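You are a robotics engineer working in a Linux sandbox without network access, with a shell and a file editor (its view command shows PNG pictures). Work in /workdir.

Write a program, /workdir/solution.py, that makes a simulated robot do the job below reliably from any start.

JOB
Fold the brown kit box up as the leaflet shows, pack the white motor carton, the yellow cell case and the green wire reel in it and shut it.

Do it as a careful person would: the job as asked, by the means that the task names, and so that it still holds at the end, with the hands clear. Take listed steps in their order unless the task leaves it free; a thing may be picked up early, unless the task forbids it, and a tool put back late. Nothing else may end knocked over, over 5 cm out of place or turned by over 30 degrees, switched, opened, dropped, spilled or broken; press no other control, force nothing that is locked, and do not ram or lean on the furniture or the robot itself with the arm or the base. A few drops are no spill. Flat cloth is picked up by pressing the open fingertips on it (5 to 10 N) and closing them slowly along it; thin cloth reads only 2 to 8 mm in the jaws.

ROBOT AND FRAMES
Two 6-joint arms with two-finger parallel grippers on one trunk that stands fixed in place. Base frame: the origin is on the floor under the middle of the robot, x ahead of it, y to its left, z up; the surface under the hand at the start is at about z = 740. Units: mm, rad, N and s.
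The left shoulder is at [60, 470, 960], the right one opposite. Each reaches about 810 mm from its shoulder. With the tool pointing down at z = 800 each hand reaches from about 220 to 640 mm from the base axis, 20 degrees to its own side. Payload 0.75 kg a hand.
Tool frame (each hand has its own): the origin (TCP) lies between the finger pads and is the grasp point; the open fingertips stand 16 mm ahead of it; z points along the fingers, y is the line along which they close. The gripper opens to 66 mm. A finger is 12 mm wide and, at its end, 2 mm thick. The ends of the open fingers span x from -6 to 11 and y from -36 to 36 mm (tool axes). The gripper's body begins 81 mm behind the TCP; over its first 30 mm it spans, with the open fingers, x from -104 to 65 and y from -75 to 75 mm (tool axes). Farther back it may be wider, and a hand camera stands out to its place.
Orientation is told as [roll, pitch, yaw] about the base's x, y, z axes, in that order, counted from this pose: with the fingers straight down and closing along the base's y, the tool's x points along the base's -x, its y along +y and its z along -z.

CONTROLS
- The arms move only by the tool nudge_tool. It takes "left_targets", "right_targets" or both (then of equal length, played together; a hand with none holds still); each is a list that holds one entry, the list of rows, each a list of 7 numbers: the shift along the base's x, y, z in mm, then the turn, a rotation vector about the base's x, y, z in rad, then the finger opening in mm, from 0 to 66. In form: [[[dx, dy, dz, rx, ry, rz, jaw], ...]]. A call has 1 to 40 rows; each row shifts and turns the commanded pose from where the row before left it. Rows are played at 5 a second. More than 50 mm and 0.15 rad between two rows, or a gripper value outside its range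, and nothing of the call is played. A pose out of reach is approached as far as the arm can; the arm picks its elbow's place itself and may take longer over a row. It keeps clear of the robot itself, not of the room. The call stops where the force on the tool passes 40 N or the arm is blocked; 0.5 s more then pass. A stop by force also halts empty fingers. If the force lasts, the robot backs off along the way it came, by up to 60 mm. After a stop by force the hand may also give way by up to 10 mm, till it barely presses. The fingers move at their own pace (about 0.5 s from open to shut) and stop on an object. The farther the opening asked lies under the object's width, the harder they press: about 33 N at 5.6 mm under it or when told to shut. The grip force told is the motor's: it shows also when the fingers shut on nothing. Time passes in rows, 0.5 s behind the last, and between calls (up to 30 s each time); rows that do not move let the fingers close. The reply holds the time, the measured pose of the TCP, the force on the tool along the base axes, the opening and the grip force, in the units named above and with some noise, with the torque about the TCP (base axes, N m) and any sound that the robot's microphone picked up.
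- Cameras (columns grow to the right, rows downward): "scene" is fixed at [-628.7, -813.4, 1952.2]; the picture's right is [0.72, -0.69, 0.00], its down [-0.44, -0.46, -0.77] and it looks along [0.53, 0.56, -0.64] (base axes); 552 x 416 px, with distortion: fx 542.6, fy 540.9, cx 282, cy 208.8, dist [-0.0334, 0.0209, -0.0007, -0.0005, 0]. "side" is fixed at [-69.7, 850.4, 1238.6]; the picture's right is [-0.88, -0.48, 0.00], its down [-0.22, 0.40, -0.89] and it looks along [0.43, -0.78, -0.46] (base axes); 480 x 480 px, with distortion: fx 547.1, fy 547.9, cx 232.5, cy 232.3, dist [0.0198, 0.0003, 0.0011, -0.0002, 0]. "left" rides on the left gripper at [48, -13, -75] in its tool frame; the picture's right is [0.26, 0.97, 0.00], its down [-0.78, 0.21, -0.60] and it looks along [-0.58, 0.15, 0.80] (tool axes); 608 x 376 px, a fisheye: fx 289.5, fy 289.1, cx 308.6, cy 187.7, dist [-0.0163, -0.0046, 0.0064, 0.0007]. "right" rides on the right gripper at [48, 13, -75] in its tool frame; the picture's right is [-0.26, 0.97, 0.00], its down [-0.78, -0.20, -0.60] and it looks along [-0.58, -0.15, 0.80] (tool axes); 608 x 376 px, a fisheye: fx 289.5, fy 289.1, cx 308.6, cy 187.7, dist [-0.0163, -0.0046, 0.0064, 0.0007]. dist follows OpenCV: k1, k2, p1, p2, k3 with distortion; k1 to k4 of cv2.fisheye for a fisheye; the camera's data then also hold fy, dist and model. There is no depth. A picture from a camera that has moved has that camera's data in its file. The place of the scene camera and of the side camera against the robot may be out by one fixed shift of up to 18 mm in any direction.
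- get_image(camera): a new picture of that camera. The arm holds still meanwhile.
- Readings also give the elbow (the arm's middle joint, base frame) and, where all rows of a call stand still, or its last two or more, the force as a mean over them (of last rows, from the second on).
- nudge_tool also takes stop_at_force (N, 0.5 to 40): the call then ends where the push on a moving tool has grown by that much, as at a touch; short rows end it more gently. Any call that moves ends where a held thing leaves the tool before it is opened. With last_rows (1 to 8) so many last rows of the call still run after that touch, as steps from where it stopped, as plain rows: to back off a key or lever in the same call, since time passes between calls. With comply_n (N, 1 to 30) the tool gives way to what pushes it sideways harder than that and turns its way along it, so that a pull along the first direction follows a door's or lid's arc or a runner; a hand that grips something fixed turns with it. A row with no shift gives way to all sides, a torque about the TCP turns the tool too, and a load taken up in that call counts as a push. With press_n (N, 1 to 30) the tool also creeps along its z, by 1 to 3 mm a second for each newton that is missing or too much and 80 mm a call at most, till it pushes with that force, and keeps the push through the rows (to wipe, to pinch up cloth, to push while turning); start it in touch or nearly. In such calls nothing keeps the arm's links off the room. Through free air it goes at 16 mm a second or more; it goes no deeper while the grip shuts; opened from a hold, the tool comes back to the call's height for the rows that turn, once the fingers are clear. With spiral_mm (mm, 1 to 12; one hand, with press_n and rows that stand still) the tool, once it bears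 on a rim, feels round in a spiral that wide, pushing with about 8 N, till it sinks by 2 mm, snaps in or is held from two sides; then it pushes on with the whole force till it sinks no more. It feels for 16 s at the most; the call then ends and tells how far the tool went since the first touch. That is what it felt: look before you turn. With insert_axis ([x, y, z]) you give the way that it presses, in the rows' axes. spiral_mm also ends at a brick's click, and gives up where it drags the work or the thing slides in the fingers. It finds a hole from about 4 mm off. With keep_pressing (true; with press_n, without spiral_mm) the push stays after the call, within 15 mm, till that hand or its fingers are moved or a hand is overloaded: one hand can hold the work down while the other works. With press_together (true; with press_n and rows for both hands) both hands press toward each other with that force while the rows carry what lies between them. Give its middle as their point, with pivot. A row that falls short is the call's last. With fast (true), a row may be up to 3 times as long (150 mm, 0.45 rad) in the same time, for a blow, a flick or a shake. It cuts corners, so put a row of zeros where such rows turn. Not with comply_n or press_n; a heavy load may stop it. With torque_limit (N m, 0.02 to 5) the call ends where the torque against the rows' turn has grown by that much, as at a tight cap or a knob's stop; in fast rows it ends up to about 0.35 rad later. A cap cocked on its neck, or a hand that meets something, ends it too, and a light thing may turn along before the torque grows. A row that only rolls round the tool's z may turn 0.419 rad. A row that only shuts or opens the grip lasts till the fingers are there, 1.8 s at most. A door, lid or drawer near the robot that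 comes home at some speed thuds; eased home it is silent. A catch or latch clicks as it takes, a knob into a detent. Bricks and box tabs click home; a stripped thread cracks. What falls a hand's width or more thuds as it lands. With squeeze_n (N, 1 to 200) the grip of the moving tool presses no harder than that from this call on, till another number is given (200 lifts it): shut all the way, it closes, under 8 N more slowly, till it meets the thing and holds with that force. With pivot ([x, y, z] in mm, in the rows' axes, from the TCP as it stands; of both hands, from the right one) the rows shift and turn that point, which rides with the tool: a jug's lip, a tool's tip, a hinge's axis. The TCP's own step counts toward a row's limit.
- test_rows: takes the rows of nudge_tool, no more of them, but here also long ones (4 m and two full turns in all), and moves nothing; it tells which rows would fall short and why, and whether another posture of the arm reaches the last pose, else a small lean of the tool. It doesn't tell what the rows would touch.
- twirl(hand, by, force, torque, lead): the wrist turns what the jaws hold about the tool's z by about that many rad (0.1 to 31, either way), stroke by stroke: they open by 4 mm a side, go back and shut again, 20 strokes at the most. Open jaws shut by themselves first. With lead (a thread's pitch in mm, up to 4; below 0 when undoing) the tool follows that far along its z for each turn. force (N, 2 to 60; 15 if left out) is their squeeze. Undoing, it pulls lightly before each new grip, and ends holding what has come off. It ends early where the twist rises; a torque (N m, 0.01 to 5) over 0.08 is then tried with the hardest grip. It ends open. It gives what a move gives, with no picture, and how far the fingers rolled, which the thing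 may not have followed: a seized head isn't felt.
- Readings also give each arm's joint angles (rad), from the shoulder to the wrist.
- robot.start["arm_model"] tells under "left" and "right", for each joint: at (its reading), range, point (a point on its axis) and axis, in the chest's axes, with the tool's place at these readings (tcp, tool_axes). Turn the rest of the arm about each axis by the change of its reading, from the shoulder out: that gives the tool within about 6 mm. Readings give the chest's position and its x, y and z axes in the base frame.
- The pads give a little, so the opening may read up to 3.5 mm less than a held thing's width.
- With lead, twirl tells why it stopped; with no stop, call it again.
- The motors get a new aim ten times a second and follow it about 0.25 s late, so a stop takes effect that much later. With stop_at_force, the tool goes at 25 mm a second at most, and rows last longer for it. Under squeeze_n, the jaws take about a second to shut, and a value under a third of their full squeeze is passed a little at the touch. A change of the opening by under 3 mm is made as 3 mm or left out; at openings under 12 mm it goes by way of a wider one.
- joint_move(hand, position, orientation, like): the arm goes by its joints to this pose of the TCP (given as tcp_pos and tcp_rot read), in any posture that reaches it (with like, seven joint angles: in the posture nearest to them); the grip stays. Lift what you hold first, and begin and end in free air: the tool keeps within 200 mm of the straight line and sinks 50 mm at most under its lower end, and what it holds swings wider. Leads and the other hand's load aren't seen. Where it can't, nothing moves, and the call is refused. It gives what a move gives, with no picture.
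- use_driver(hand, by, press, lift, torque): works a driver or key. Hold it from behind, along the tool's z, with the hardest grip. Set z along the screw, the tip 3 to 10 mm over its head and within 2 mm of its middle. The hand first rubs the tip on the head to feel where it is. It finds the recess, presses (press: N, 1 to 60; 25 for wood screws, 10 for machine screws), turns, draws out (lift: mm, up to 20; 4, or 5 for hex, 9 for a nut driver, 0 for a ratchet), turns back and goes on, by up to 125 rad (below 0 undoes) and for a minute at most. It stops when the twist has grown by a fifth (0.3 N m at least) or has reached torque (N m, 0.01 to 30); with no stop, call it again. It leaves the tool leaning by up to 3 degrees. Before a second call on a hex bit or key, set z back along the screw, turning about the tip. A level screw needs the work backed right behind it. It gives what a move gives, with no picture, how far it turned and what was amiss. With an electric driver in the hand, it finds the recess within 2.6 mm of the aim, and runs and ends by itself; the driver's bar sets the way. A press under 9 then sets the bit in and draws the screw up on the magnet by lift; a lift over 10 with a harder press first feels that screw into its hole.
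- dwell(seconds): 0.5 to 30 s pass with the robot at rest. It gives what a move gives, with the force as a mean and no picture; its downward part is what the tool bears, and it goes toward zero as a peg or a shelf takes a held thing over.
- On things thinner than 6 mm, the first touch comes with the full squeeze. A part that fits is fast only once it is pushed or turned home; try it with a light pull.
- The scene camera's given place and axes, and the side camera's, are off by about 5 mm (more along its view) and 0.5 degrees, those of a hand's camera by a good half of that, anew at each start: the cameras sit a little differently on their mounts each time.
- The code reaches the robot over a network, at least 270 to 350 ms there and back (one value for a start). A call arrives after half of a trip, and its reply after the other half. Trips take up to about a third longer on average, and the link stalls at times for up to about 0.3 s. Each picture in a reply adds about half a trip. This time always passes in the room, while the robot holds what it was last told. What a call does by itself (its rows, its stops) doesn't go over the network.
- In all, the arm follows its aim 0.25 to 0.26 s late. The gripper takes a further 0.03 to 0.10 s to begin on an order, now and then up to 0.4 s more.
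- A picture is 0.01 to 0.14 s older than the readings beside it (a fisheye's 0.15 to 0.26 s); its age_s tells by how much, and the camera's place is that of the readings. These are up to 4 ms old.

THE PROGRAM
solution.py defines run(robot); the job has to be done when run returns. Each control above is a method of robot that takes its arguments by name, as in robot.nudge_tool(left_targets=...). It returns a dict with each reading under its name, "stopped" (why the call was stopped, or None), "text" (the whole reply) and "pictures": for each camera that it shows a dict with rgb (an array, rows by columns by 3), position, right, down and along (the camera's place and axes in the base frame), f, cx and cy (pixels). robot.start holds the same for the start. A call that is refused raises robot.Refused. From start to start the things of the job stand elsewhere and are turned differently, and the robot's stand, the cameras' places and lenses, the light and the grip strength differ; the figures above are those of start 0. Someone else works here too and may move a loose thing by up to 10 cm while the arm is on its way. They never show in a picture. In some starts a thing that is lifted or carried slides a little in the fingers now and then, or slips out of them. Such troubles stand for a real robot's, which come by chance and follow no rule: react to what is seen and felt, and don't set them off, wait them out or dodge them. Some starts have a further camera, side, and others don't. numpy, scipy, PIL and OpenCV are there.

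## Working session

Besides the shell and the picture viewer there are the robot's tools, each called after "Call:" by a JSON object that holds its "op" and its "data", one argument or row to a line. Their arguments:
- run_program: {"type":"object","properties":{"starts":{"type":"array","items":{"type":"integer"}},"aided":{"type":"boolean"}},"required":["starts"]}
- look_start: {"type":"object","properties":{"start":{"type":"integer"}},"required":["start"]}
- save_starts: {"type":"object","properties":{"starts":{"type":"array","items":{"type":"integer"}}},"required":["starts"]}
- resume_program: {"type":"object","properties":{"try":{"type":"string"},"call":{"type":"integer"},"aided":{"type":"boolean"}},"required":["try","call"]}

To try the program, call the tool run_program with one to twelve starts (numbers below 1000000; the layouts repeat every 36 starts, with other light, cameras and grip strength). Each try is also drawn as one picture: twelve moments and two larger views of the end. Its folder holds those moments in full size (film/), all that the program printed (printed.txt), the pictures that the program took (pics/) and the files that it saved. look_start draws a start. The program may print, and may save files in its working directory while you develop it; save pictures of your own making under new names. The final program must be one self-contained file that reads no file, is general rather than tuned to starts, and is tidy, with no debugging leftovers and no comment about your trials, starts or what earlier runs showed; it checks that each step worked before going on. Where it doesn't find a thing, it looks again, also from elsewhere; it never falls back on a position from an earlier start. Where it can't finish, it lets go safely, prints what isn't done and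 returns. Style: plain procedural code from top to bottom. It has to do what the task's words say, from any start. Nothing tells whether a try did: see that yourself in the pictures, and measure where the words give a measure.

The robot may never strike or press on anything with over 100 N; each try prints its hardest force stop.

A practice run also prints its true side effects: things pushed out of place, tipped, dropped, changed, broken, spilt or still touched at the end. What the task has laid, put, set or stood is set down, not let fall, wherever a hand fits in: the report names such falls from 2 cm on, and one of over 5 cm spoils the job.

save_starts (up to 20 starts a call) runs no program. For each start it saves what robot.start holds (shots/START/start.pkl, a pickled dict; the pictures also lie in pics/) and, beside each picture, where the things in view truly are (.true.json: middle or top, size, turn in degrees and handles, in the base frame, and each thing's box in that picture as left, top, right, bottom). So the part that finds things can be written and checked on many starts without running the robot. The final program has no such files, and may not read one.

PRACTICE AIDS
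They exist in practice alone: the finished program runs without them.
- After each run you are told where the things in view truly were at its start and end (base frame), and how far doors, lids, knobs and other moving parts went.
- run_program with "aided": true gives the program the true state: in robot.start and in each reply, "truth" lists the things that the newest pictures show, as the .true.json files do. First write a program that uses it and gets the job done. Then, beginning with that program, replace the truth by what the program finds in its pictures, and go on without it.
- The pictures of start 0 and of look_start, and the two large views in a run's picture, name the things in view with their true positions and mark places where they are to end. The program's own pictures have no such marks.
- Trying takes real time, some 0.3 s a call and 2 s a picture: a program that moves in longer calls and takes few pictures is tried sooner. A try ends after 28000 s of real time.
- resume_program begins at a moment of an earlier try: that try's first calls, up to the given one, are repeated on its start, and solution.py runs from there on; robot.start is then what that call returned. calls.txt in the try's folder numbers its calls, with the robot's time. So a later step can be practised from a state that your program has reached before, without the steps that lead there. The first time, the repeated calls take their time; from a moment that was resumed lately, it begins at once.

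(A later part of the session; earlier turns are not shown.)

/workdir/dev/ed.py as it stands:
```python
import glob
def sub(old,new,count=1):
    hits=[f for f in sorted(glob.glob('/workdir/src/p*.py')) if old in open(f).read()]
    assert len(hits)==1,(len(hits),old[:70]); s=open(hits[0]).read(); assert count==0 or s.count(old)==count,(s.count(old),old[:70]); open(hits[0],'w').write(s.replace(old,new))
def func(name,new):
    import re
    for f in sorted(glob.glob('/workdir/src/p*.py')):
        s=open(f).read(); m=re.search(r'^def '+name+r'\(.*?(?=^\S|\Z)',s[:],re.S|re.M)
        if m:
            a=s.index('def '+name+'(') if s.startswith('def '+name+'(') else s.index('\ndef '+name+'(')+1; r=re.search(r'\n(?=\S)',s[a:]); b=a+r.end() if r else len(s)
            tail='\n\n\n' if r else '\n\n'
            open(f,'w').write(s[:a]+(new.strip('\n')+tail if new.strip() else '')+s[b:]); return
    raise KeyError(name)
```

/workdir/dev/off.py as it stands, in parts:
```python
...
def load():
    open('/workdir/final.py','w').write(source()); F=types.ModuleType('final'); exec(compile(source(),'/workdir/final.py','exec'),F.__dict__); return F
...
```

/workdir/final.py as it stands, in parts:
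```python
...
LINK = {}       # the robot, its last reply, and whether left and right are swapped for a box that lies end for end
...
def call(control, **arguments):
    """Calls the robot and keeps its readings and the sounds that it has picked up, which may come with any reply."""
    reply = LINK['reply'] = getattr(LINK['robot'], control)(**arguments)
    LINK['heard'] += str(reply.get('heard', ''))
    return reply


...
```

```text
truly, at the start (base frame, mm): brown kit box middle [448.0, -92.0, 741.0], turned 25.0 degrees; white motor carton middle [588.0, 508.0, 755.0], turned -163.0 degrees; brown kit box inside top [448.0, -90.0, 743.0], turned 25.0 degrees; yellow cell case middle [533.0, -349.0, 751.0], turned 58.0 degrees; green wire reel middle [360.0, 354.0, 754.0], turned 59.0 degrees; brown kit box left side middle [348.0, -139.0, 741.0], turned to 0.0 degrees (shut 90.0, open 0.0); brown kit box left back ear middle [299.0, -34.0, 741.0], turned to 0.0 degrees (shut 90.0, open 0.0); brown kit box back wall middle [399.0, 13.0, 741.0], turned to -0.0 degrees (shut 90.0, open 0.0); brown kit box left front ear middle [398.0, -245.0, 741.0], turned to -0.0 degrees (shut 90.0, open 0.0); brown kit box lid middle [352.0, 114.0, 741.0], turned to 0.0 degrees (shut 90.0, open 0.0); brown kit box left lid wing middle [259.0, 74.0, 741.0], turned to 0.0 degrees (shut 90.0, open 0.0); brown kit box lid flap middle [307.0, 210.0, 741.0], turned to 0.0 degrees (shut 90.0, open 0.0); brown kit box front wall middle [498.0, -197.0, 741.0], turned to -0.0 degrees (shut 90.0, open 0.0); brown kit box right lid wing middle [442.0, 160.0, 741.0], turned to 0.0 degrees (shut 90.0, open 0.0); brown kit box right side middle [549.0, -45.0, 741.0], turned to 0.0 degrees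 (shut 90.0, open 0.0); brown kit box wall top middle [510.0, -222.0, 741.0], turned to -0.0 degrees (shut 90.0, open 0.0)
truly, at the end (base frame, mm): brown kit box middle [448.0, -92.0, 741.0], turned 25.0 degrees; white motor carton middle [588.0, 508.0, 755.0], turned -163.0 degrees; brown kit box inside top [448.0, -90.0, 743.0], turned 25.0 degrees; yellow cell case middle [533.0, -349.0, 751.0], turned 58.0 degrees; green wire reel middle [360.0, 354.0, 754.0], turned 59.0 degrees; brown kit box left side middle [348.0, -139.0, 741.0], turned to 0.0 degrees (shut 90.0, open 0.0); brown kit box lid flap middle [307.0, 210.0, 741.0], turned to 0.0 degrees (shut 90.0, open 0.0); brown kit box lid middle [352.0, 114.0, 741.0], turned to 0.0 degrees (shut 90.0, open 0.0); brown kit box left front ear middle [398.0, -245.0, 741.0], turned to -0.0 degrees (shut 90.0, open 0.0); brown kit box right lid wing middle [442.0, 160.0, 741.0], turned to 0.0 degrees (shut 90.0, open 0.0); brown kit box left lid wing middle [259.0, 74.0, 741.0], turned to 0.0 degrees (shut 90.0, open 0.0); brown kit box left back ear middle [299.0, -34.0, 741.0], turned to 0.0 degrees (shut 90.0, open 0.0); brown kit box front wall middle [498.0, -197.0, 741.0], turned to -0.0 degrees (shut 90.0, open 0.0); brown kit box back wall middle [399.0, 13.0, 741.0], turned to -0.0 degrees (shut 90.0, open 0.0); brown kit box wall top middle [510.0, -222.0, 741.0], turned to -0.0 degrees (shut 90.0, open 0.0); brown kit box right back ear middle [500.0, 60.0, 741.0], turned to 0.0 degrees (shut 90.0, open 0.0)
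truly, parts that move: brown kit box left side turns from 90 (shut) to 0 (open) degrees: 0 at the start, 0 to 0 on the way, 0 at the end; brown kit box left back ear turns from 90 (shut) to 0 (open) degrees: 0 at the start, 0 to 0 on the way, 0 at the end; brown kit box back wall turns from 90 (shut) to 0 (open) degrees: -0 at the start, -0 to -0 on the way, -0 at the end; brown kit box left front ear turns from 90 (shut) to 0 (open) degrees: -0 at the start, -0 to -0 on the way, -0 at the end; brown kit box lid turns from 90 (shut) to 0 (open) degrees: 0 at the start, 0 to 0 on the way, 0 at the end; brown kit box left lid wing turns from 90 (shut) to 0 (open) degrees: 0 at the start, 0 to 0 on the way, 0 at the end; brown kit box lid flap turns from 90 (shut) to 0 (open) degrees: 0 at the start, 0 to 0 on the way, 0 at the end; brown kit box front wall turns from 90 (shut) to 0 (open) degrees: -0 at the start, -0 to -0 on the way, -0 at the end
Traceback (most recent call last):
  File "/workdir/dev/harness.py", line 101, in go
    else: F.run(P)
          ~~~~~^^^
  File "/workdir/final.py", line 1430, in run
    clear_the_way(calibrate())
                  ~~~~~~~~~^^
  File "/workdir/final.py", line 739, in calibrate
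    take_over(-LINK['mirror'])
    ~~~~~~~~~^^^^^^^^^^^^^^^^^
  File "/workdir/final.py", line 188, in take_over
    reset_command(hand)
    ~~~~~~~~~~~~~^^^^^^
  File "/workdir/final.py", line 179, in reset_command
    q = joints(hand)
  File "/workdir/final.py", line 161, in joints
    return np.delete(np.array(LINK['reply'][real(hand) + '_joint angles'], float), 2)
                              ~~~~~~~~~~~~~^^^^^^^^^^^^^^^^^^^^^^^^^^^^^^
KeyError: 'right_joint angles'

During handling of the above exception, another exception occurred:

Traceback (most recent call last):
  File "solution.py", line 3, in run
    def run(robot): harness.go(robot,'')
                    ~~~~~~~~~~^^^^^^^^^^
  File "/workdir/dev/harness.py", line 104, in go
    finally: log('wall',round(time.time()-T0),'t',F.LINK['reply']['t']); pickle.dump(H['rec'],open('rec.pkl','wb'))
                                                  ~~~~~~~~~~~~~~~^^^^^
KeyError: 't'

start 0: the program crashed; ended at 4 s after 4 calls; force stops 0; side effects: none; picture: runs/110_start0/film.png
truly, at the start (base frame, mm): brown kit box middle [279.0, 133.0, 741.0], turned 180.0 degrees; white motor carton middle [361.0, 479.0, 755.0], turned -155.0 degrees; brown kit box inside top [279.0, 131.0, 743.0], turned 180.0 degrees; yellow cell case middle [301.0, -301.0, 751.0], turned -146.0 degrees; green wire reel middle [394.0, 368.0, 754.0], turned -99.0 degrees; brown kit box back wall middle [279.0, 16.0, 741.0], turned to -0.0 degrees (shut 90.0, open 0.0); brown kit box right back ear middle [168.0, 17.0, 741.0], turned to 0.0 degrees (shut 90.0, open 0.0); brown kit box left back ear middle [389.0, 17.0, 741.0], turned to 0.0 degrees (shut 90.0, open 0.0); brown kit box right side middle [168.0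, 133.0, 741.0], turned to 0.0 degrees (shut 90.0, open 0.0); brown kit box left side middle [390.0, 133.0, 741.0], turned to 0.0 degrees (shut 90.0, open 0.0); brown kit box lid middle [278.0, -95.0, 741.0], turned to 0.0 degrees (shut 90.0, open 0.0); brown kit box right lid wing middle [177.0, -98.0, 741.0], turned to 0.0 degrees (shut 90.0, open 0.0); brown kit box left lid wing middle [379.0, -98.0, 741.0], turned to 0.0 degrees (shut 90.0, open 0.0); brown kit box front wall middle [279.0, 249.0, 741.0], turned to -0.0 degrees (shut 90.0, open 0.0); brown kit box wall top middle [279.0, 277.0, 741.0], turned to -0.0 degrees (shut 90.0, open 0.0); brown kit box right front ear middle [168.0, 250.0, 741.0], turned to -0.0 degrees (shut 90.0, open 0.0)
truly, at the end (base frame, mm): brown kit box middle [279.0, 133.0, 741.0], turned 180.0 degrees; white motor carton middle [361.0, 479.0, 755.0], turned -155.0 degrees; brown kit box inside top [279.0, 131.0, 743.0], turned 180.0 degrees; yellow cell case middle [301.0, -301.0, 751.0], turned -146.0 degrees; green wire reel middle [394.0, 368.0, 754.0], turned -99.0 degrees; brown kit box lid flap middle [278.0, -201.0, 741.0], turned to 0.0 degrees (shut 90.0, open 0.0); brown kit box left side middle [390.0, 133.0, 741.0], turned to 0.0 degrees (shut 90.0, open 0.0); brown kit box lid middle [278.0, -95.0, 741.0], turned to 0.0 degrees (shut 90.0, open 0.0); brown kit box front wall middle [279.0, 249.0, 741.0], turned to -0.0 degrees (shut 90.0, open 0.0); brown kit box left lid wing middle [379.0, -98.0, 741.0], turned to 0.0 degrees (shut 90.0, open 0.0); brown kit box left front ear middle [390.0, 250.0, 741.0], turned to -0.0 degrees (shut 90.0, open 0.0); brown kit box wall top middle [279.0, 277.0, 741.0],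 turned to -0.0 degrees (shut 90.0, open 0.0); brown kit box inner wall middle [279.0, 304.0, 741.0], turned to 0.0 degrees (shut 90.0, open 0.0); brown kit box right lid wing middle [177.0, -98.0, 741.0], turned to 0.0 degrees (shut 90.0, open 0.0); brown kit box back wall middle [279.0, 16.0, 741.0], turned to -0.0 degrees (shut 90.0, open 0.0); brown kit box right side middle [168.0, 133.0, 741.0], turned to 0.0 degrees (shut 90.0, open 0.0)
truly, parts that move: brown kit box back wall turns from 90 (shut) to 0 (open) degrees: -0 at the start, -0 to -0 on the way, -0 at the end; brown kit box right back ear turns from 90 (shut) to 0 (open) degrees: 0 at the start, 0 to 0 on the way, 0 at the end; brown kit box left back ear turns from 90 (shut) to 0 (open) degrees: 0 at the start, 0 to 0 on the way, 0 at the end; brown kit box right side turns from 90 (shut) to 0 (open) degrees: 0 at the start, 0 to 0 on the way, 0 at the end; brown kit box left side turns from 90 (shut) to 0 (open) degrees: 0 at the start, 0 to 0 on the way, 0 at the end; brown kit box lid turns from 90 (shut) to 0 (open) degrees: 0 at the start, 0 to 0 on the way, 0 at the end; brown kit box right lid wing turns from 90 (shut) to 0 (open) degrees: 0 at the start, 0 to 0 on the way, 0 at the end; brown kit box left lid wing turns from 90 (shut) to 0 (open) degrees: 0 at the start, 0 to 0 on the way, 0 at the end
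Traceback (most recent call last):
  File "/workdir/dev/harness.py", line 101, in go
    else: F.run(P)
          ~~~~~^^^
  File "/workdir/final.py", line 1430, in run
    clear_the_way(calibrate())
                  ~~~~~~~~~^^
  File "/workdir/final.py", line 743, in calibrate
    travel({OTHER[hand]: watching(OTHER[hand], (420, -400 * s), 0, 10, 330)})
    ~~~~~~^^^^^^^^^^^^^^^^^^^^^^^^^^^^^^^^^^^^^^^^^^^^^^^^^^^^^^^^^^^^^^^^^^^
  File "/workdir/final.py", line 280, in travel
    paths, before = {}, {hand: joints(hand) for hand in goals}
                               ~~~~~~^^^^^^
  File "/workdir/final.py", line 161, in joints
    return np.delete(np.array(LINK['reply'][real(hand) + '_joint angles'], float), 2)
                              ~~~~~~~~~~~~~^^^^^^^^^^^^^^^^^^^^^^^^^^^^^^
KeyError: 'right_joint angles'

During handling of the above exception, another exception occurred:

Traceback (most recent call last):
  File "solution.py", line 3, in run
    def run(robot): harness.go(robot,'')
                    ~~~~~~~~~~^^^^^^^^^^
  File "/workdir/dev/harness.py", line 104, in go
    finally: log('wall',round(time.time()-T0),'t',F.LINK['reply']['t']); pickle.dump(H['rec'],open('rec.pkl','wb'))
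                                                  ~~~~~~~~~~~~~~~^^^^^
KeyError: 't'

start 1: the program crashed; ended at 4 s after 4 calls; force stops 0; side effects: none; picture: runs/110_start1/film.png
truly, at the start (base frame, mm): brown kit box middle [446.0, 82.0, 741.0], turned 168.0 degrees; white motor carton middle [637.0, 466.0, 755.0], turned 142.0 degrees; brown kit box inside top [446.0, 80.0, 743.0], turned 168.0 degrees; yellow cell case middle [535.0, -374.0, 751.0], turned -113.0 degrees; green wire reel middle [513.0, 460.0, 754.0], turned 64.0 degrees; brown kit box inner wall middle [482.0, 249.0, 741.0], turned to 0.0 degrees (shut 90.0, open 0.0); brown kit box wall top middle [477.0, 223.0, 741.0], turned to -0.0 degrees (shut 90.0, open 0.0); brown kit box right front ear middle [362.0, 220.0, 741.0], turned to -0.0 degrees (shut 90.0, open 0.0); brown kit box front wall middle [471.0, 195.0, 741.0], turned to -0.0 degrees (shut 90.0, open 0.0); brown kit box right back ear middle [313.0, -8.0, 741.0], turned to 0.0 degrees (shut 90.0, open 0.0); brown kit box back wall middle [421.0, -32.0, 741.0], turned to -0.0 degrees (shut 90.0, open 0.0); brown kit box right lid wing middle [298.0, -122.0, 741.0], turned to 0.0 degrees (shut 90.0, open 0.0); brown kit box lid middle [398.0, -140.0, 741.0], turned to 0.0 degrees (shut 90.0, open 0.0); brown kit box left front ear middle [579.0, 173.0, 741.0], turned to -0.0 degrees (shut 90.0, open 0.0); brown kit box right side middle [337.0, 105.0, 741.0], turned to 0.0 degrees (shut 90.0, open 0.0); brown kit box left back ear middle [530.0, -55.0, 741.0], turned to 0.0 degrees (shut 90.0, open 0.0)
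truly, at the end (base frame, mm): brown kit box middle [446.0, 82.0, 741.0], turned 168.0 degrees; white motor carton middle [637.0, 466.0, 755.0], turned 142.0 degrees; brown kit box inside top [446.0, 80.0, 743.0], turned 168.0 degrees; yellow cell case middle [535.0, -374.0, 751.0], turned -113.0 degrees; green wire reel middle [513.0, 460.0, 754.0], turned 64.0 degrees; brown kit box right lid wing middle [298.0, -122.0, 741.0], turned to 0.0 degrees (shut 90.0, open 0.0); brown kit box right side middle [337.0, 105.0, 741.0], turned to 0.0 degrees (shut 90.0, open 0.0); brown kit box lid middle [398.0, -140.0, 741.0], turned to 0.0 degrees (shut 90.0, open 0.0); brown kit box right front ear middle [362.0, 220.0, 741.0], turned to -0.0 degrees (shut 90.0, open 0.0); brown kit box lid flap middle [375.0, -244.0, 741.0], turned to 0.0 degrees (shut 90.0, open 0.0); brown kit box front wall middle [471.0, 195.0, 741.0], turned to -0.0 degrees (shut 90.0, open 0.0); brown kit box right back ear middle [313.0, -8.0, 741.0], turned to 0.0 degrees (shut 90.0, open 0.0); brown kit box left lid wing middle [496.0, -165.0, 741.0], turned to 0.0 degrees (shut 90.0, open 0.0); brown kit box wall top middle [477.0, 223.0, 741.0], turned to -0.0 degrees (shut 90.0, open 0.0); brown kit box back wall middle [421.0, -32.0, 741.0], turned to -0.0 degrees (shut 90.0, open 0.0); brown kit box inner wall middle [482.0, 249.0, 741.0], turned to 0.0 degrees (shut 90.0, open 0.0)
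truly, parts that move: brown kit box inner wall turns from 90 (shut) to 0 (open) degrees: 0 at the start, 0 to 0 on the way, 0 at the end; brown kit box wall top turns from 90 (shut) to 0 (open) degrees: -0 at the start, -0 to -0 on the way, -0 at the end; brown kit box right front ear turns from 90 (shut) to 0 (open) degrees: -0 at the start, -0 to -0 on the way, -0 at the end; brown kit box front wall turns from 90 (shut) to 0 (open) degrees: -0 at the start, -0 to -0 on the way, -0 at the end; brown kit box right back ear turns from 90 (shut) to 0 (open) degrees: 0 at the start, 0 to 0 on the way, 0 at the end; brown kit box back wall turns from 90 (shut) to 0 (open) degrees: -0 at the start, -0 to -0 on the way, -0 at the end; brown kit box right lid wing turns from 90 (shut) to 0 (open) degrees: 0 at the start, 0 to 0 on the way, 0 at the end; brown kit box lid turns from 90 (shut) to 0 (open) degrees: 0 at the start, 0 to 0 on the way, 0 at the end
Traceback (most recent call last):
  File "/workdir/dev/harness.py", line 101, in go
    else: F.run(P)
          ~~~~~^^^
  File "/workdir/final.py", line 1430, in run
    clear_the_way(calibrate())
                  ~~~~~~~~~^^
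  File "/workdir/final.py", line 743, in calibrate
    travel({OTHER[hand]: watching(OTHER[hand], (420, -400 * s), 0, 10, 330)})
    ~~~~~~^^^^^^^^^^^^^^^^^^^^^^^^^^^^^^^^^^^^^^^^^^^^^^^^^^^^^^^^^^^^^^^^^^^
  File "/workdir/final.py", line 280, in travel
    paths, before = {}, {hand: joints(hand) for hand in goals}
                               ~~~~~~^^^^^^
  File "/workdir/final.py", line 161, in joints
    return np.delete(np.array(LINK['reply'][real(hand) + '_joint angles'], float), 2)
                              ~~~~~~~~~~~~~^^^^^^^^^^^^^^^^^^^^^^^^^^^^^^
KeyError: 'right_joint angles'

During handling of the above exception, another exception occurred:

Traceback (most recent call last):
  File "solution.py", line 3, in run
    def run(robot): harness.go(robot,'')
                    ~~~~~~~~~~^^^^^^^^^^
  File "/workdir/dev/harness.py", line 104, in go
    finally: log('wall',round(time.time()-T0),'t',F.LINK['reply']['t']); pickle.dump(H['rec'],open('rec.pkl','wb'))
                                                  ~~~~~~~~~~~~~~~^^^^^
KeyError: 't'

start 2: the program crashed; ended at 4 s after 4 calls; force stops 0; side effects: none; picture: runs/110_start2/film.png
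truly, at the start (base frame, mm): brown kit box middle [444.0, 108.0, 741.0], turned 154.0 degrees; white motor carton middle [338.0, 338.0, 755.0], turned -93.0 degrees; brown kit box inside top [443.0, 106.0, 743.0], turned 154.0 degrees; yellow cell case middle [401.0, -481.0, 751.0], turned -117.0 degrees; green wire reel middle [618.0, 366.0, 754.0], turned 153.0 degrees; brown kit box right side middle [344.0, 156.0, 741.0], turned to 0.0 degrees (shut 90.0, open 0.0); brown kit box right front ear middle [396.0, 262.0, 741.0], turned to -0.0 degrees (shut 90.0, open 0.0); brown kit box front wall middle [495.0, 212.0, 741.0], turned to -0.0 degrees (shut 90.0, open 0.0); brown kit box wall top middle [507.0, 237.0, 741.0], turned to -0.0 degrees (shut 90.0, open 0.0); brown kit box inner wall middle [519.0, 262.0, 741.0], turned to 0.0 degrees (shut 90.0, open 0.0); brown kit box right back ear middle [293.0, 52.0, 741.0], turned to 0.0 degrees (shut 90.0, open 0.0); brown kit box right lid wing middle [252.0, -55.0, 741.0], turned to 0.0 degrees (shut 90.0, open 0.0); brown kit box lid middle [344.0, -97.0, 741.0], turned to 0.0 degrees (shut 90.0, open 0.0); brown kit box back wall middle [393.0, 3.0, 741.0], turned to -0.0 degrees (shut 90.0, open 0.0); brown kit box lid flap middle [297.0, -192.0, 741.0], turned to 0.0 degrees (shut 90.0, open 0.0); brown kit box left side middle [544.0, 59.0, 741.0], turned to 0.0 degrees (shut 90.0, open 0.0)
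truly, at the end (base frame, mm): brown kit box middle [444.0, 108.0, 741.0], turned 154.0 degrees; white motor carton middle [338.0, 338.0, 755.0], turned -93.0 degrees; brown kit box inside top [443.0, 106.0, 743.0], turned 154.0 degrees; yellow cell case middle [401.0, -481.0, 751.0], turned -117.0 degrees; green wire reel middle [618.0, 366.0, 754.0], turned 153.0 degrees; brown kit box right side middle [344.0, 156.0, 741.0], turned to 0.0 degrees (shut 90.0, open 0.0); brown kit box lid flap middle [297.0, -192.0, 741.0], turned to 0.0 degrees (shut 90.0, open 0.0); brown kit box lid middle [344.0, -97.0, 741.0], turned to 0.0 degrees (shut 90.0, open 0.0); brown kit box left lid wing middle [433.0, -144.0, 741.0], turned to 0.0 degrees (shut 90.0, open 0.0); brown kit box right back ear middle [293.0, 52.0, 741.0], turned to 0.0 degrees (shut 90.0, open 0.0); brown kit box right front ear middle [396.0, 262.0, 741.0], turned to -0.0 degrees (shut 90.0, open 0.0); brown kit box right lid wing middle [252.0, -55.0, 741.0], turned to 0.0 degrees (shut 90.0, open 0.0); brown kit box back wall middle [393.0, 3.0, 741.0], turned to -0.0 degrees (shut 90.0, open 0.0); brown kit box front wall middle [495.0, 212.0, 741.0], turned to -0.0 degrees (shut 90.0, open 0.0); brown kit box wall top middle [507.0, 237.0, 741.0], turned to -0.0 degrees (shut 90.0, open 0.0); brown kit box left back ear middle [493.0, -45.0, 741.0], turned to 0.0 degrees (shut 90.0, open 0.0)
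truly, parts that move: brown kit box right side turns from 90 (shut) to 0 (open) degrees: 0 at the start, 0 to 0 on the way, 0 at the end; brown kit box right front ear turns from 90 (shut) to 0 (open) degrees: -0 at the start, -0 to -0 on the way, -0 at the end; brown kit box front wall turns from 90 (shut) to 0 (open) degrees: -0 at the start, -0 to -0 on the way, -0 at the end; brown kit box wall top turns from 90 (shut) to 0 (open) degrees: -0 at the start, -0 to -0 on the way, -0 at the end; brown kit box inner wall turns from 90 (shut) to 0 (open) degrees: 0 at the start, 0 to 0 on the way, 0 at the end; brown kit box right back ear turns from 90 (shut) to 0 (open) degrees: 0 at the start, 0 to 0 on the way, 0 at the end; brown kit box right lid wing turns from 90 (shut) to 0 (open) degrees: 0 at the start, 0 to 0 on the way, 0 at the end; brown kit box lid turns from 90 (shut) to 0 (open) degrees: 0 at the start, 0 to 0 on the way, 0 at the end
Traceback (most recent call last):
  File "/workdir/dev/harness.py", line 101, in go
    else: F.run(P)
          ~~~~~^^^
  File "/workdir/final.py", line 1430, in run
    clear_the_way(calibrate())
                  ~~~~~~~~~^^
  File "/workdir/final.py", line 743, in calibrate
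    travel({OTHER[hand]: watching(OTHER[hand], (420, -400 * s), 0, 10, 330)})
    ~~~~~~^^^^^^^^^^^^^^^^^^^^^^^^^^^^^^^^^^^^^^^^^^^^^^^^^^^^^^^^^^^^^^^^^^^
  File "/workdir/final.py", line 280, in travel
    paths, before = {}, {hand: joints(hand) for hand in goals}
                               ~~~~~~^^^^^^
  File "/workdir/final.py", line 161, in joints
    return np.delete(np.array(LINK['reply'][real(hand) + '_joint angles'], float), 2)
                              ~~~~~~~~~~~~~^^^^^^^^^^^^^^^^^^^^^^^^^^^^^^
KeyError: 'right_joint angles'

During handling of the above exception, another exception occurred:

Traceback (most recent call last):
  File "solution.py", line 3, in run
    def run(robot): harness.go(robot,'')
                    ~~~~~~~~~~^^^^^^^^^^
  File "/workdir/dev/harness.py", line 104, in go
    finally: log('wall',round(time.time()-T0),'t',F.LINK['reply']['t']); pickle.dump(H['rec'],open('rec.pkl','wb'))
                                                  ~~~~~~~~~~~~~~~^^^^^
KeyError: 't'

start 3: the program crashed; ended at 4 s after 4 calls; force stops 0; side effects: none; picture: runs/110_start3/film.png
truly, at the start (base frame, mm): brown kit box middle [480.0, 70.0, 741.0], turned 148.0 degrees; white motor carton middle [461.0, 416.0, 755.0], turned -14.0 degrees; brown kit box inside top [479.0, 69.0, 743.0], turned 148.0 degrees; yellow cell case middle [417.0, -436.0, 751.0], turned -123.0 degrees; green wire reel middle [447.0, 294.0, 754.0], turned 146.0 degrees; brown kit box right lid wing middle [272.0, -72.0, 741.0], turned to 0.0 degrees (shut 90.0, open 0.0); brown kit box right back ear middle [324.0, 31.0, 741.0], turned to 0.0 degrees (shut 90.0, open 0.0); brown kit box lid middle [359.0, -123.0, 741.0], turned to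 -0.0 degrees (shut 90.0, open 0.0); brown kit box back wall middle [418.0, -29.0, 741.0], turned to -0.0 degrees (shut 90.0, open 0.0); brown kit box right front ear middle [448.0, 228.0, 741.0], turned to -0.0 degrees (shut 90.0, open 0.0); brown kit box right side middle [386.0, 129.0, 741.0], turned to 0.0 degrees (shut 90.0, open 0.0); brown kit box lid flap middle [303.0, -213.0, 741.0], turned to 0.0 degrees (shut 90.0, open 0.0); brown kit box left lid wing middle [443.0, -179.0, 741.0], turned to 0.0 degrees (shut 90.0, open 0.0); brown kit box left back ear middle [513.0, -87.0, 741.0], turned to 0.0 degrees (shut 90.0, open 0.0); brown kit box front wall middle [542.0, 169.0, 741.0], turned to -0.0 degrees (shut 90.0, open 0.0); brown kit box wall top middle [556.0, 192.0, 741.0], turned to -0.0 degrees (shut 90.0, open 0.0)
truly, at the end (base frame, mm): brown kit box middle [480.0, 70.0, 741.0], turned 148.0 degrees; white motor carton middle [461.0, 416.0, 755.0], turned -14.0 degrees; brown kit box inside top [479.0, 69.0, 743.0], turned 148.0 degrees; yellow cell case middle [417.0, -436.0, 751.0], turned -123.0 degrees; green wire reel middle [447.0, 294.0, 754.0], turned 146.0 degrees; brown kit box lid flap middle [303.0, -213.0, 741.0], turned to 0.0 degrees (shut 90.0, open 0.0); brown kit box lid middle [359.0, -123.0, 741.0], turned to -0.0 degrees (shut 90.0, open 0.0); brown kit box right side middle [386.0, 129.0, 741.0], turned to 0.0 degrees (shut 90.0, open 0.0); brown kit box left lid wing middle [443.0, -179.0, 741.0], turned to 0.0 degrees (shut 90.0, open 0.0); brown kit box right lid wing middle [272.0, -72.0, 741.0], turned to 0.0 degrees (shut 90.0, open 0.0); brown kit box right front ear middle [448.0, 228.0, 741.0], turned to -0.0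 degrees (shut 90.0, open 0.0); brown kit box right back ear middle [324.0, 31.0, 741.0], turned to 0.0 degrees (shut 90.0, open 0.0); brown kit box back wall middle [418.0, -29.0, 741.0], turned to -0.0 degrees (shut 90.0, open 0.0); brown kit box left back ear middle [513.0, -87.0, 741.0], turned to 0.0 degrees (shut 90.0, open 0.0); brown kit box front wall middle [542.0, 169.0, 741.0], turned to -0.0 degrees (shut 90.0, open 0.0); brown kit box wall top middle [556.0, 192.0, 741.0], turned to -0.0 degrees (shut 90.0, open 0.0)
truly, parts that move: brown kit box right lid wing turns from 90 (shut) to 0 (open) degrees: 0 at the start, 0 to 0 on the way, 0 at the end; brown kit box right back ear turns from 90 (shut) to 0 (open) degrees: 0 at the start, 0 to 0 on the way, 0 at the end; brown kit box lid turns from 90 (shut) to 0 (open) degrees: -0 at the start, -0 to -0 on the way, -0 at the end; brown kit box back wall turns from 90 (shut) to 0 (open) degrees: -0 at the start, -0 to -0 on the way, -0 at the end; brown kit box right front ear turns from 90 (shut) to 0 (open) degrees: -0 at the start, -0 to -0 on the way, -0 at the end; brown kit box right side turns from 90 (shut) to 0 (open) degrees: 0 at the start, 0 to 0 on the way, 0 at the end; brown kit box lid flap turns from 90 (shut) to 0 (open) degrees: 0 at the start, 0 to 0 on the way, 0 at the end; brown kit box left lid wing turns from 90 (shut) to 0 (open) degrees: 0 at the start, 0 to 0 on the way, 0 at the end
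Traceback (most recent call last):
  File "/workdir/dev/harness.py", line 101, in go
    else: F.run(P)
          ~~~~~^^^
  File "/workdir/final.py", line 1430, in run
    clear_the_way(calibrate())
                  ~~~~~~~~~^^
  File "/workdir/final.py", line 743, in calibrate
    travel({OTHER[hand]: watching(OTHER[hand], (420, -400 * s), 0, 10, 330)})
    ~~~~~~^^^^^^^^^^^^^^^^^^^^^^^^^^^^^^^^^^^^^^^^^^^^^^^^^^^^^^^^^^^^^^^^^^^
  File "/workdir/final.py", line 280, in travel
    paths, before = {}, {hand: joints(hand) for hand in goals}
                               ~~~~~~^^^^^^
  File "/workdir/final.py", line 161, in joints
    return np.delete(np.array(LINK['reply'][real(hand) + '_joint angles'], float), 2)
                              ~~~~~~~~~~~~~^^^^^^^^^^^^^^^^^^^^^^^^^^^^^^
KeyError: 'right_joint angles'

During handling of the above exception, another exception occurred:

Traceback (most recent call last):
  File "solution.py", line 3, in run
    def run(robot): harness.go(robot,'')
                    ~~~~~~~~~~^^^^^^^^^^
  File "/workdir/dev/harness.py", line 104, in go
    finally: log('wall',round(time.time()-T0),'t',F.LINK['reply']['t']); pickle.dump(H['rec'],open('rec.pkl','wb'))
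                                                  ~~~~~~~~~~~~~~~^^^^^
KeyError: 't'

start 4: the program crashed; ended at 4 s after 4 calls; force stops 0; side effects: none; picture: runs/110_start4/film.png
truly, at the start (base frame, mm): brown kit box middle [450.0, 220.0, 741.0], turned 176.0 degrees; white motor carton middle [589.0, 501.0, 755.0], turned 64.0 degrees; brown kit box inside top [450.0, 218.0, 743.0], turned 176.0 degrees; yellow cell case middle [436.0, -302.0, 751.0], turned 157.0 degrees; green wire reel middle [413.0, 469.0, 754.0], turned 18.0 degrees; brown kit box right lid wing middle [332.0, -3.0, 741.0], turned to 0.0 degrees (shut 90.0, open 0.0); brown kit box lid middle [433.0, -7.0, 741.0], turned to 0.0 degrees (shut 90.0, open 0.0); brown kit box right back ear middle [331.0, 112.0, 741.0], turned to 0.0 degrees (shut 90.0, open 0.0); brown kit box back wall middle [441.0, 104.0, 741.0], turned to -0.0 degrees (shut 90.0, open 0.0); brown kit box lid flap middle [425.0, -113.0, 741.0], turned to 0.0 degrees (shut 90.0, open 0.0); brown kit box left lid wing middle [534.0, -18.0, 741.0], turned to 0.0 degrees (shut 90.0, open 0.0); brown kit box right front ear middle [348.0, 345.0, 741.0], turned to -0.0 degrees (shut 90.0, open 0.0); brown kit box left back ear middle [552.0, 96.0, 741.0], turned to 0.0 degrees (shut 90.0, open 0.0); brown kit box right side middle [339.0, 228.0, 741.0], turned to 0.0 degrees (shut 90.0, open 0.0); brown kit box front wall middle [458.0, 336.0, 741.0], turned to -0.0 degrees (shut 90.0, open 0.0); brown kit box wall top middle [460.0, 363.0, 741.0], turned to -0.0 degrees (shut 90.0, open 0.0)
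truly, at the end (base frame, mm): brown kit box middle [450.0, 220.0, 741.0], turned 176.0 degrees; white motor carton middle [589.0, 501.0, 755.0], turned 64.0 degrees; brown kit box inside top [450.0, 218.0, 743.0], turned 176.0 degrees; yellow cell case middle [436.0, -302.0, 751.0], turned 157.0 degrees; green wire reel middle [413.0, 469.0, 754.0], turned 18.0 degrees; brown kit box right back ear middle [331.0, 112.0, 741.0], turned to 0.0 degrees (shut 90.0, open 0.0); brown kit box right side middle [339.0, 228.0, 741.0], turned to 0.0 degrees (shut 90.0, open 0.0); brown kit box lid flap middle [425.0, -113.0, 741.0], turned to 0.0 degrees (shut 90.0, open 0.0); brown kit box back wall middle [441.0, 104.0, 741.0], turned to -0.0 degrees (shut 90.0, open 0.0); brown kit box right lid wing middle [332.0, -3.0, 741.0], turned to 0.0 degrees (shut 90.0, open 0.0); brown kit box right front ear middle [348.0, 345.0, 741.0], turned to -0.0 degrees (shut 90.0, open 0.0); brown kit box lid middle [433.0, -7.0, 741.0], turned to 0.0 degrees (shut 90.0, open 0.0); brown kit box front wall middle [458.0, 336.0, 741.0], turned to -0.0 degrees (shut 90.0, open 0.0); brown kit box wall top middle [460.0, 363.0, 741.0], turned to -0.0 degrees (shut 90.0, open 0.0); brown kit box left back ear middle [552.0, 96.0, 741.0], turned to 0.0 degrees (shut 90.0, open 0.0); brown kit box left side middle [561.0, 212.0, 741.0], turned to 0.0 degrees (shut 90.0, open 0.0)
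truly, parts that move: brown kit box right lid wing turns from 90 (shut) to 0 (open) degrees: 0 at the start, 0 to 0 on the way, 0 at the end; brown kit box lid turns from 90 (shut) to 0 (open) degrees: 0 at the start, 0 to 0 on the way, 0 at the end; brown kit box right back ear turns from 90 (shut) to 0 (open) degrees: 0 at the start, 0 to 0 on the way, 0 at the end; brown kit box back wall turns from 90 (shut) to 0 (open) degrees: -0 at the start, -0 to -0 on the way, -0 at the end; brown kit box lid flap turns from 90 (shut) to 0 (open) degrees: 0 at the start, 0 to 0 on the way, 0 at the end; brown kit box left lid wing turns from 90 (shut) to 0 (open) degrees: 0 at the start, 0 to 0 on the way, 0 at the end; brown kit box right front ear turns from 90 (shut) to 0 (open) degrees: -0 at the start, -0 to -0 on the way, -0 at the end; brown kit box left back ear turns from 90 (shut) to 0 (open) degrees: 0 at the start, 0 to 0 on the way, 0 at the end
Traceback (most recent call last):
  File "/workdir/dev/harness.py", line 101, in go
    else: F.run(P)
          ~~~~~^^^
  File "/workdir/final.py", line 1430, in run
    clear_the_way(calibrate())
                  ~~~~~~~~~^^
  File "/workdir/final.py", line 743, in calibrate
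    travel({OTHER[hand]: watching(OTHER[hand], (420, -400 * s), 0, 10, 330)})
    ~~~~~~^^^^^^^^^^^^^^^^^^^^^^^^^^^^^^^^^^^^^^^^^^^^^^^^^^^^^^^^^^^^^^^^^^^
  File "/workdir/final.py", line 280, in travel
    paths, before = {}, {hand: joints(hand) for hand in goals}
                               ~~~~~~^^^^^^
  File "/workdir/final.py", line 161, in joints
    return np.delete(np.array(LINK['reply'][real(hand) + '_joint angles'], float), 2)
                              ~~~~~~~~~~~~~^^^^^^^^^^^^^^^^^^^^^^^^^^^^^^
KeyError: 'right_joint angles'

During handling of the above exception, another exception occurred:

Traceback (most recent call last):
  File "solution.py", line 3, in run
    def run(robot): harness.go(robot,'')
                    ~~~~~~~~~~^^^^^^^^^^
  File "/workdir/dev/harness.py", line 104, in go
    finally: log('wall',round(time.time()-T0),'t',F.LINK['reply']['t']); pickle.dump(H['rec'],open('rec.pkl','wb'))
                                                  ~~~~~~~~~~~~~~~^^^^^
KeyError: 't'
```

```bash
cd /workdir/dev; cat > /tmp/e.py <<'E'
from ed import *
sub("""    reply = LINK['reply'] = getattr(LINK['robot'], control)(**arguments)
    LINK['heard'] += str(reply.get('heard', ''))
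""","""    reply = getattr(LINK['robot'], control)(**arguments)
    LINK['reply'] = {**LINK['reply'], **reply}
    LINK['heard'] += str(reply.get('heard', ''))
""")
E
PYTHONPATH=. python /tmp/e.py; python -c "import off; off.load()"; rm -rf ../runs/110_*; cd ..; python dev/dry.py 2>&1 | tail -1
```

```text
ok 219 calls 569
```

Call:
{"op": "run_program", "data": {
  "starts": [28],
  "aided": true
}}

```text
start 28: the program ran to its end; ended at 1286 s after 683 calls; force stops 0; side effects: none; picture: runs/111_start28/film.png
truly, at the start (base frame, mm): brown kit box middle [487.0, 108.0, 741.0], turned -174.0 degrees; white motor carton middle [480.0, 397.0, 755.0], turned 179.0 degrees; brown kit box inside top [487.0, 106.0, 743.0], turned -174.0 degrees; yellow cell case middle [549.0, -291.0, 751.0], turned 93.0 degrees; green wire reel middle [377.0, 510.0, 754.0], turned -12.0 degrees; brown kit box right back ear middle [387.0, -18.0, 741.0], turned to 0.0 degrees (shut 90.0, open 0.0); brown kit box right lid wing middle [408.0, -131.0, 741.0], turned to 0.0 degrees (shut 90.0, open 0.0); brown kit box right side middle [376.0, 97.0, 741.0], turned to 0.0 degrees (shut 90.0, open 0.0); brown kit box back wall middle [498.0, -8.0, 741.0], turned to -0.0 degrees (shut 90.0, open 0.0); brown kit box lid middle [509.0, -118.0, 741.0], turned to 0.0 degrees (shut 90.0, open 0.0); brown kit box inner wall middle [470.0, 279.0, 741.0], turned to 0.0 degrees (shut 90.0, open 0.0); brown kit box wall top middle [473.0, 252.0, 741.0], turned to -0.0 degrees (shut 90.0, open 0.0); brown kit box front wall middle [475.0, 224.0, 741.0], turned to -0.0 degrees (shut 90.0, open 0.0); brown kit box right front ear middle [365.0, 214.0, 741.0],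 turned to -0.0 degrees (shut 90.0, open 0.0); brown kit box left back ear middle [608.0, 4.0, 741.0], turned to 0.0 degrees (shut 90.0, open 0.0); brown kit box lid flap middle [519.0, -224.0, 741.0], turned to 0.0 degrees (shut 90.0, open 0.0)
truly, at the end (base frame, mm): brown kit box middle [467.0, 13.0, 741.0], turned 93.0 degrees; white motor carton middle [481.0, 45.0, 758.0], turned 2.0 degrees; brown kit box inside top [465.0, 13.0, 743.0], turned 93.0 degrees; yellow cell case middle [486.0, -19.0, 754.0], turned -177.0 degrees; green wire reel middle [411.0, 12.0, 757.0], turned -9.0 degrees; brown kit box left lid wing middle [468.0, -70.0, 769.0], turned to 88.1 degrees (shut 90.0, open 0.0); brown kit box left side middle [471.0, -73.0, 766.0], turned to 91.2 degrees (shut 90.0, open 0.0); brown kit box right side middle [463.0, 99.0, 766.0], turned to 90.4 degrees (shut 90.0, open 0.0); brown kit box right lid wing middle [461.0, 95.0, 768.0], turned to 87.9 degrees (shut 90.0, open 0.0); brown kit box left back ear middle [381.0, -50.0, 765.0], turned to 89.6 degrees (shut 90.0, open 0.0); brown kit box right back ear middle [376.0, 67.0, 766.0], turned to 89.6 degrees (shut 90.0, open 0.0); brown kit box lid middle [462.0, 12.0, 788.0], turned to 91.9 degrees (shut 90.0, open 0.0); brown kit box right front ear middle [553.0, 74.0, 766.0], turned to 89.6 degrees (shut 90.0, open 0.0); brown kit box left front ear middle [558.0, -40.0, 765.0], turned to 89.6 degrees (shut 90.0, open 0.0); brown kit box back wall middle [375.0, 9.0, 766.0], turned to 90.0 degrees (shut 90.0, open 0.0); brown kit box wall top middle [555.0, 17.0, 791.0], turned to 86.3 degrees (shut 90.0, open 0.0)
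truly, parts that move: brown kit box right back ear turns from 90 (shut) to 0 (open) degrees: 0 at the start, -74.5 to 154.3 on the way, 89.6 at the end; brown kit box right lid wing turns from 90 (shut) to 0 (open) degrees: 0 at the start, 0 to 128.2 on the way, 87.9 at the end; brown kit box right side turns from 90 (shut) to 0 (open) degrees: 0 at the start, 0 to 159.7 on the way, 90.4 at the end; brown kit box back wall turns from 90 (shut) to 0 (open) degrees: -0 at the start, -2.5 to 90.5 on the way, 90 at the end; brown kit box lid turns from 90 (shut) to 0 (open) degrees: 0 at the start, -1.1 to 91.9 on the way, 91.9 at the end; brown kit box inner wall turns from 90 (shut) to 0 (open) degrees: 0 at the start, 0 to 137.6 on the way, 92.8 at the end; brown kit box wall top turns from 90 (shut) to 0 (open) degrees: -0 at the start, -0.1 to 91.9 on the way, 86.3 at the end; brown kit box front wall turns from 90 (shut) to 0 (open) degrees: -0 at the start, -6.9 to 90.7 on the way, 89.4 at the end
folding the side+ panel: a finger is caught short of the side+ panel
The box is folded, packed and shut.
```

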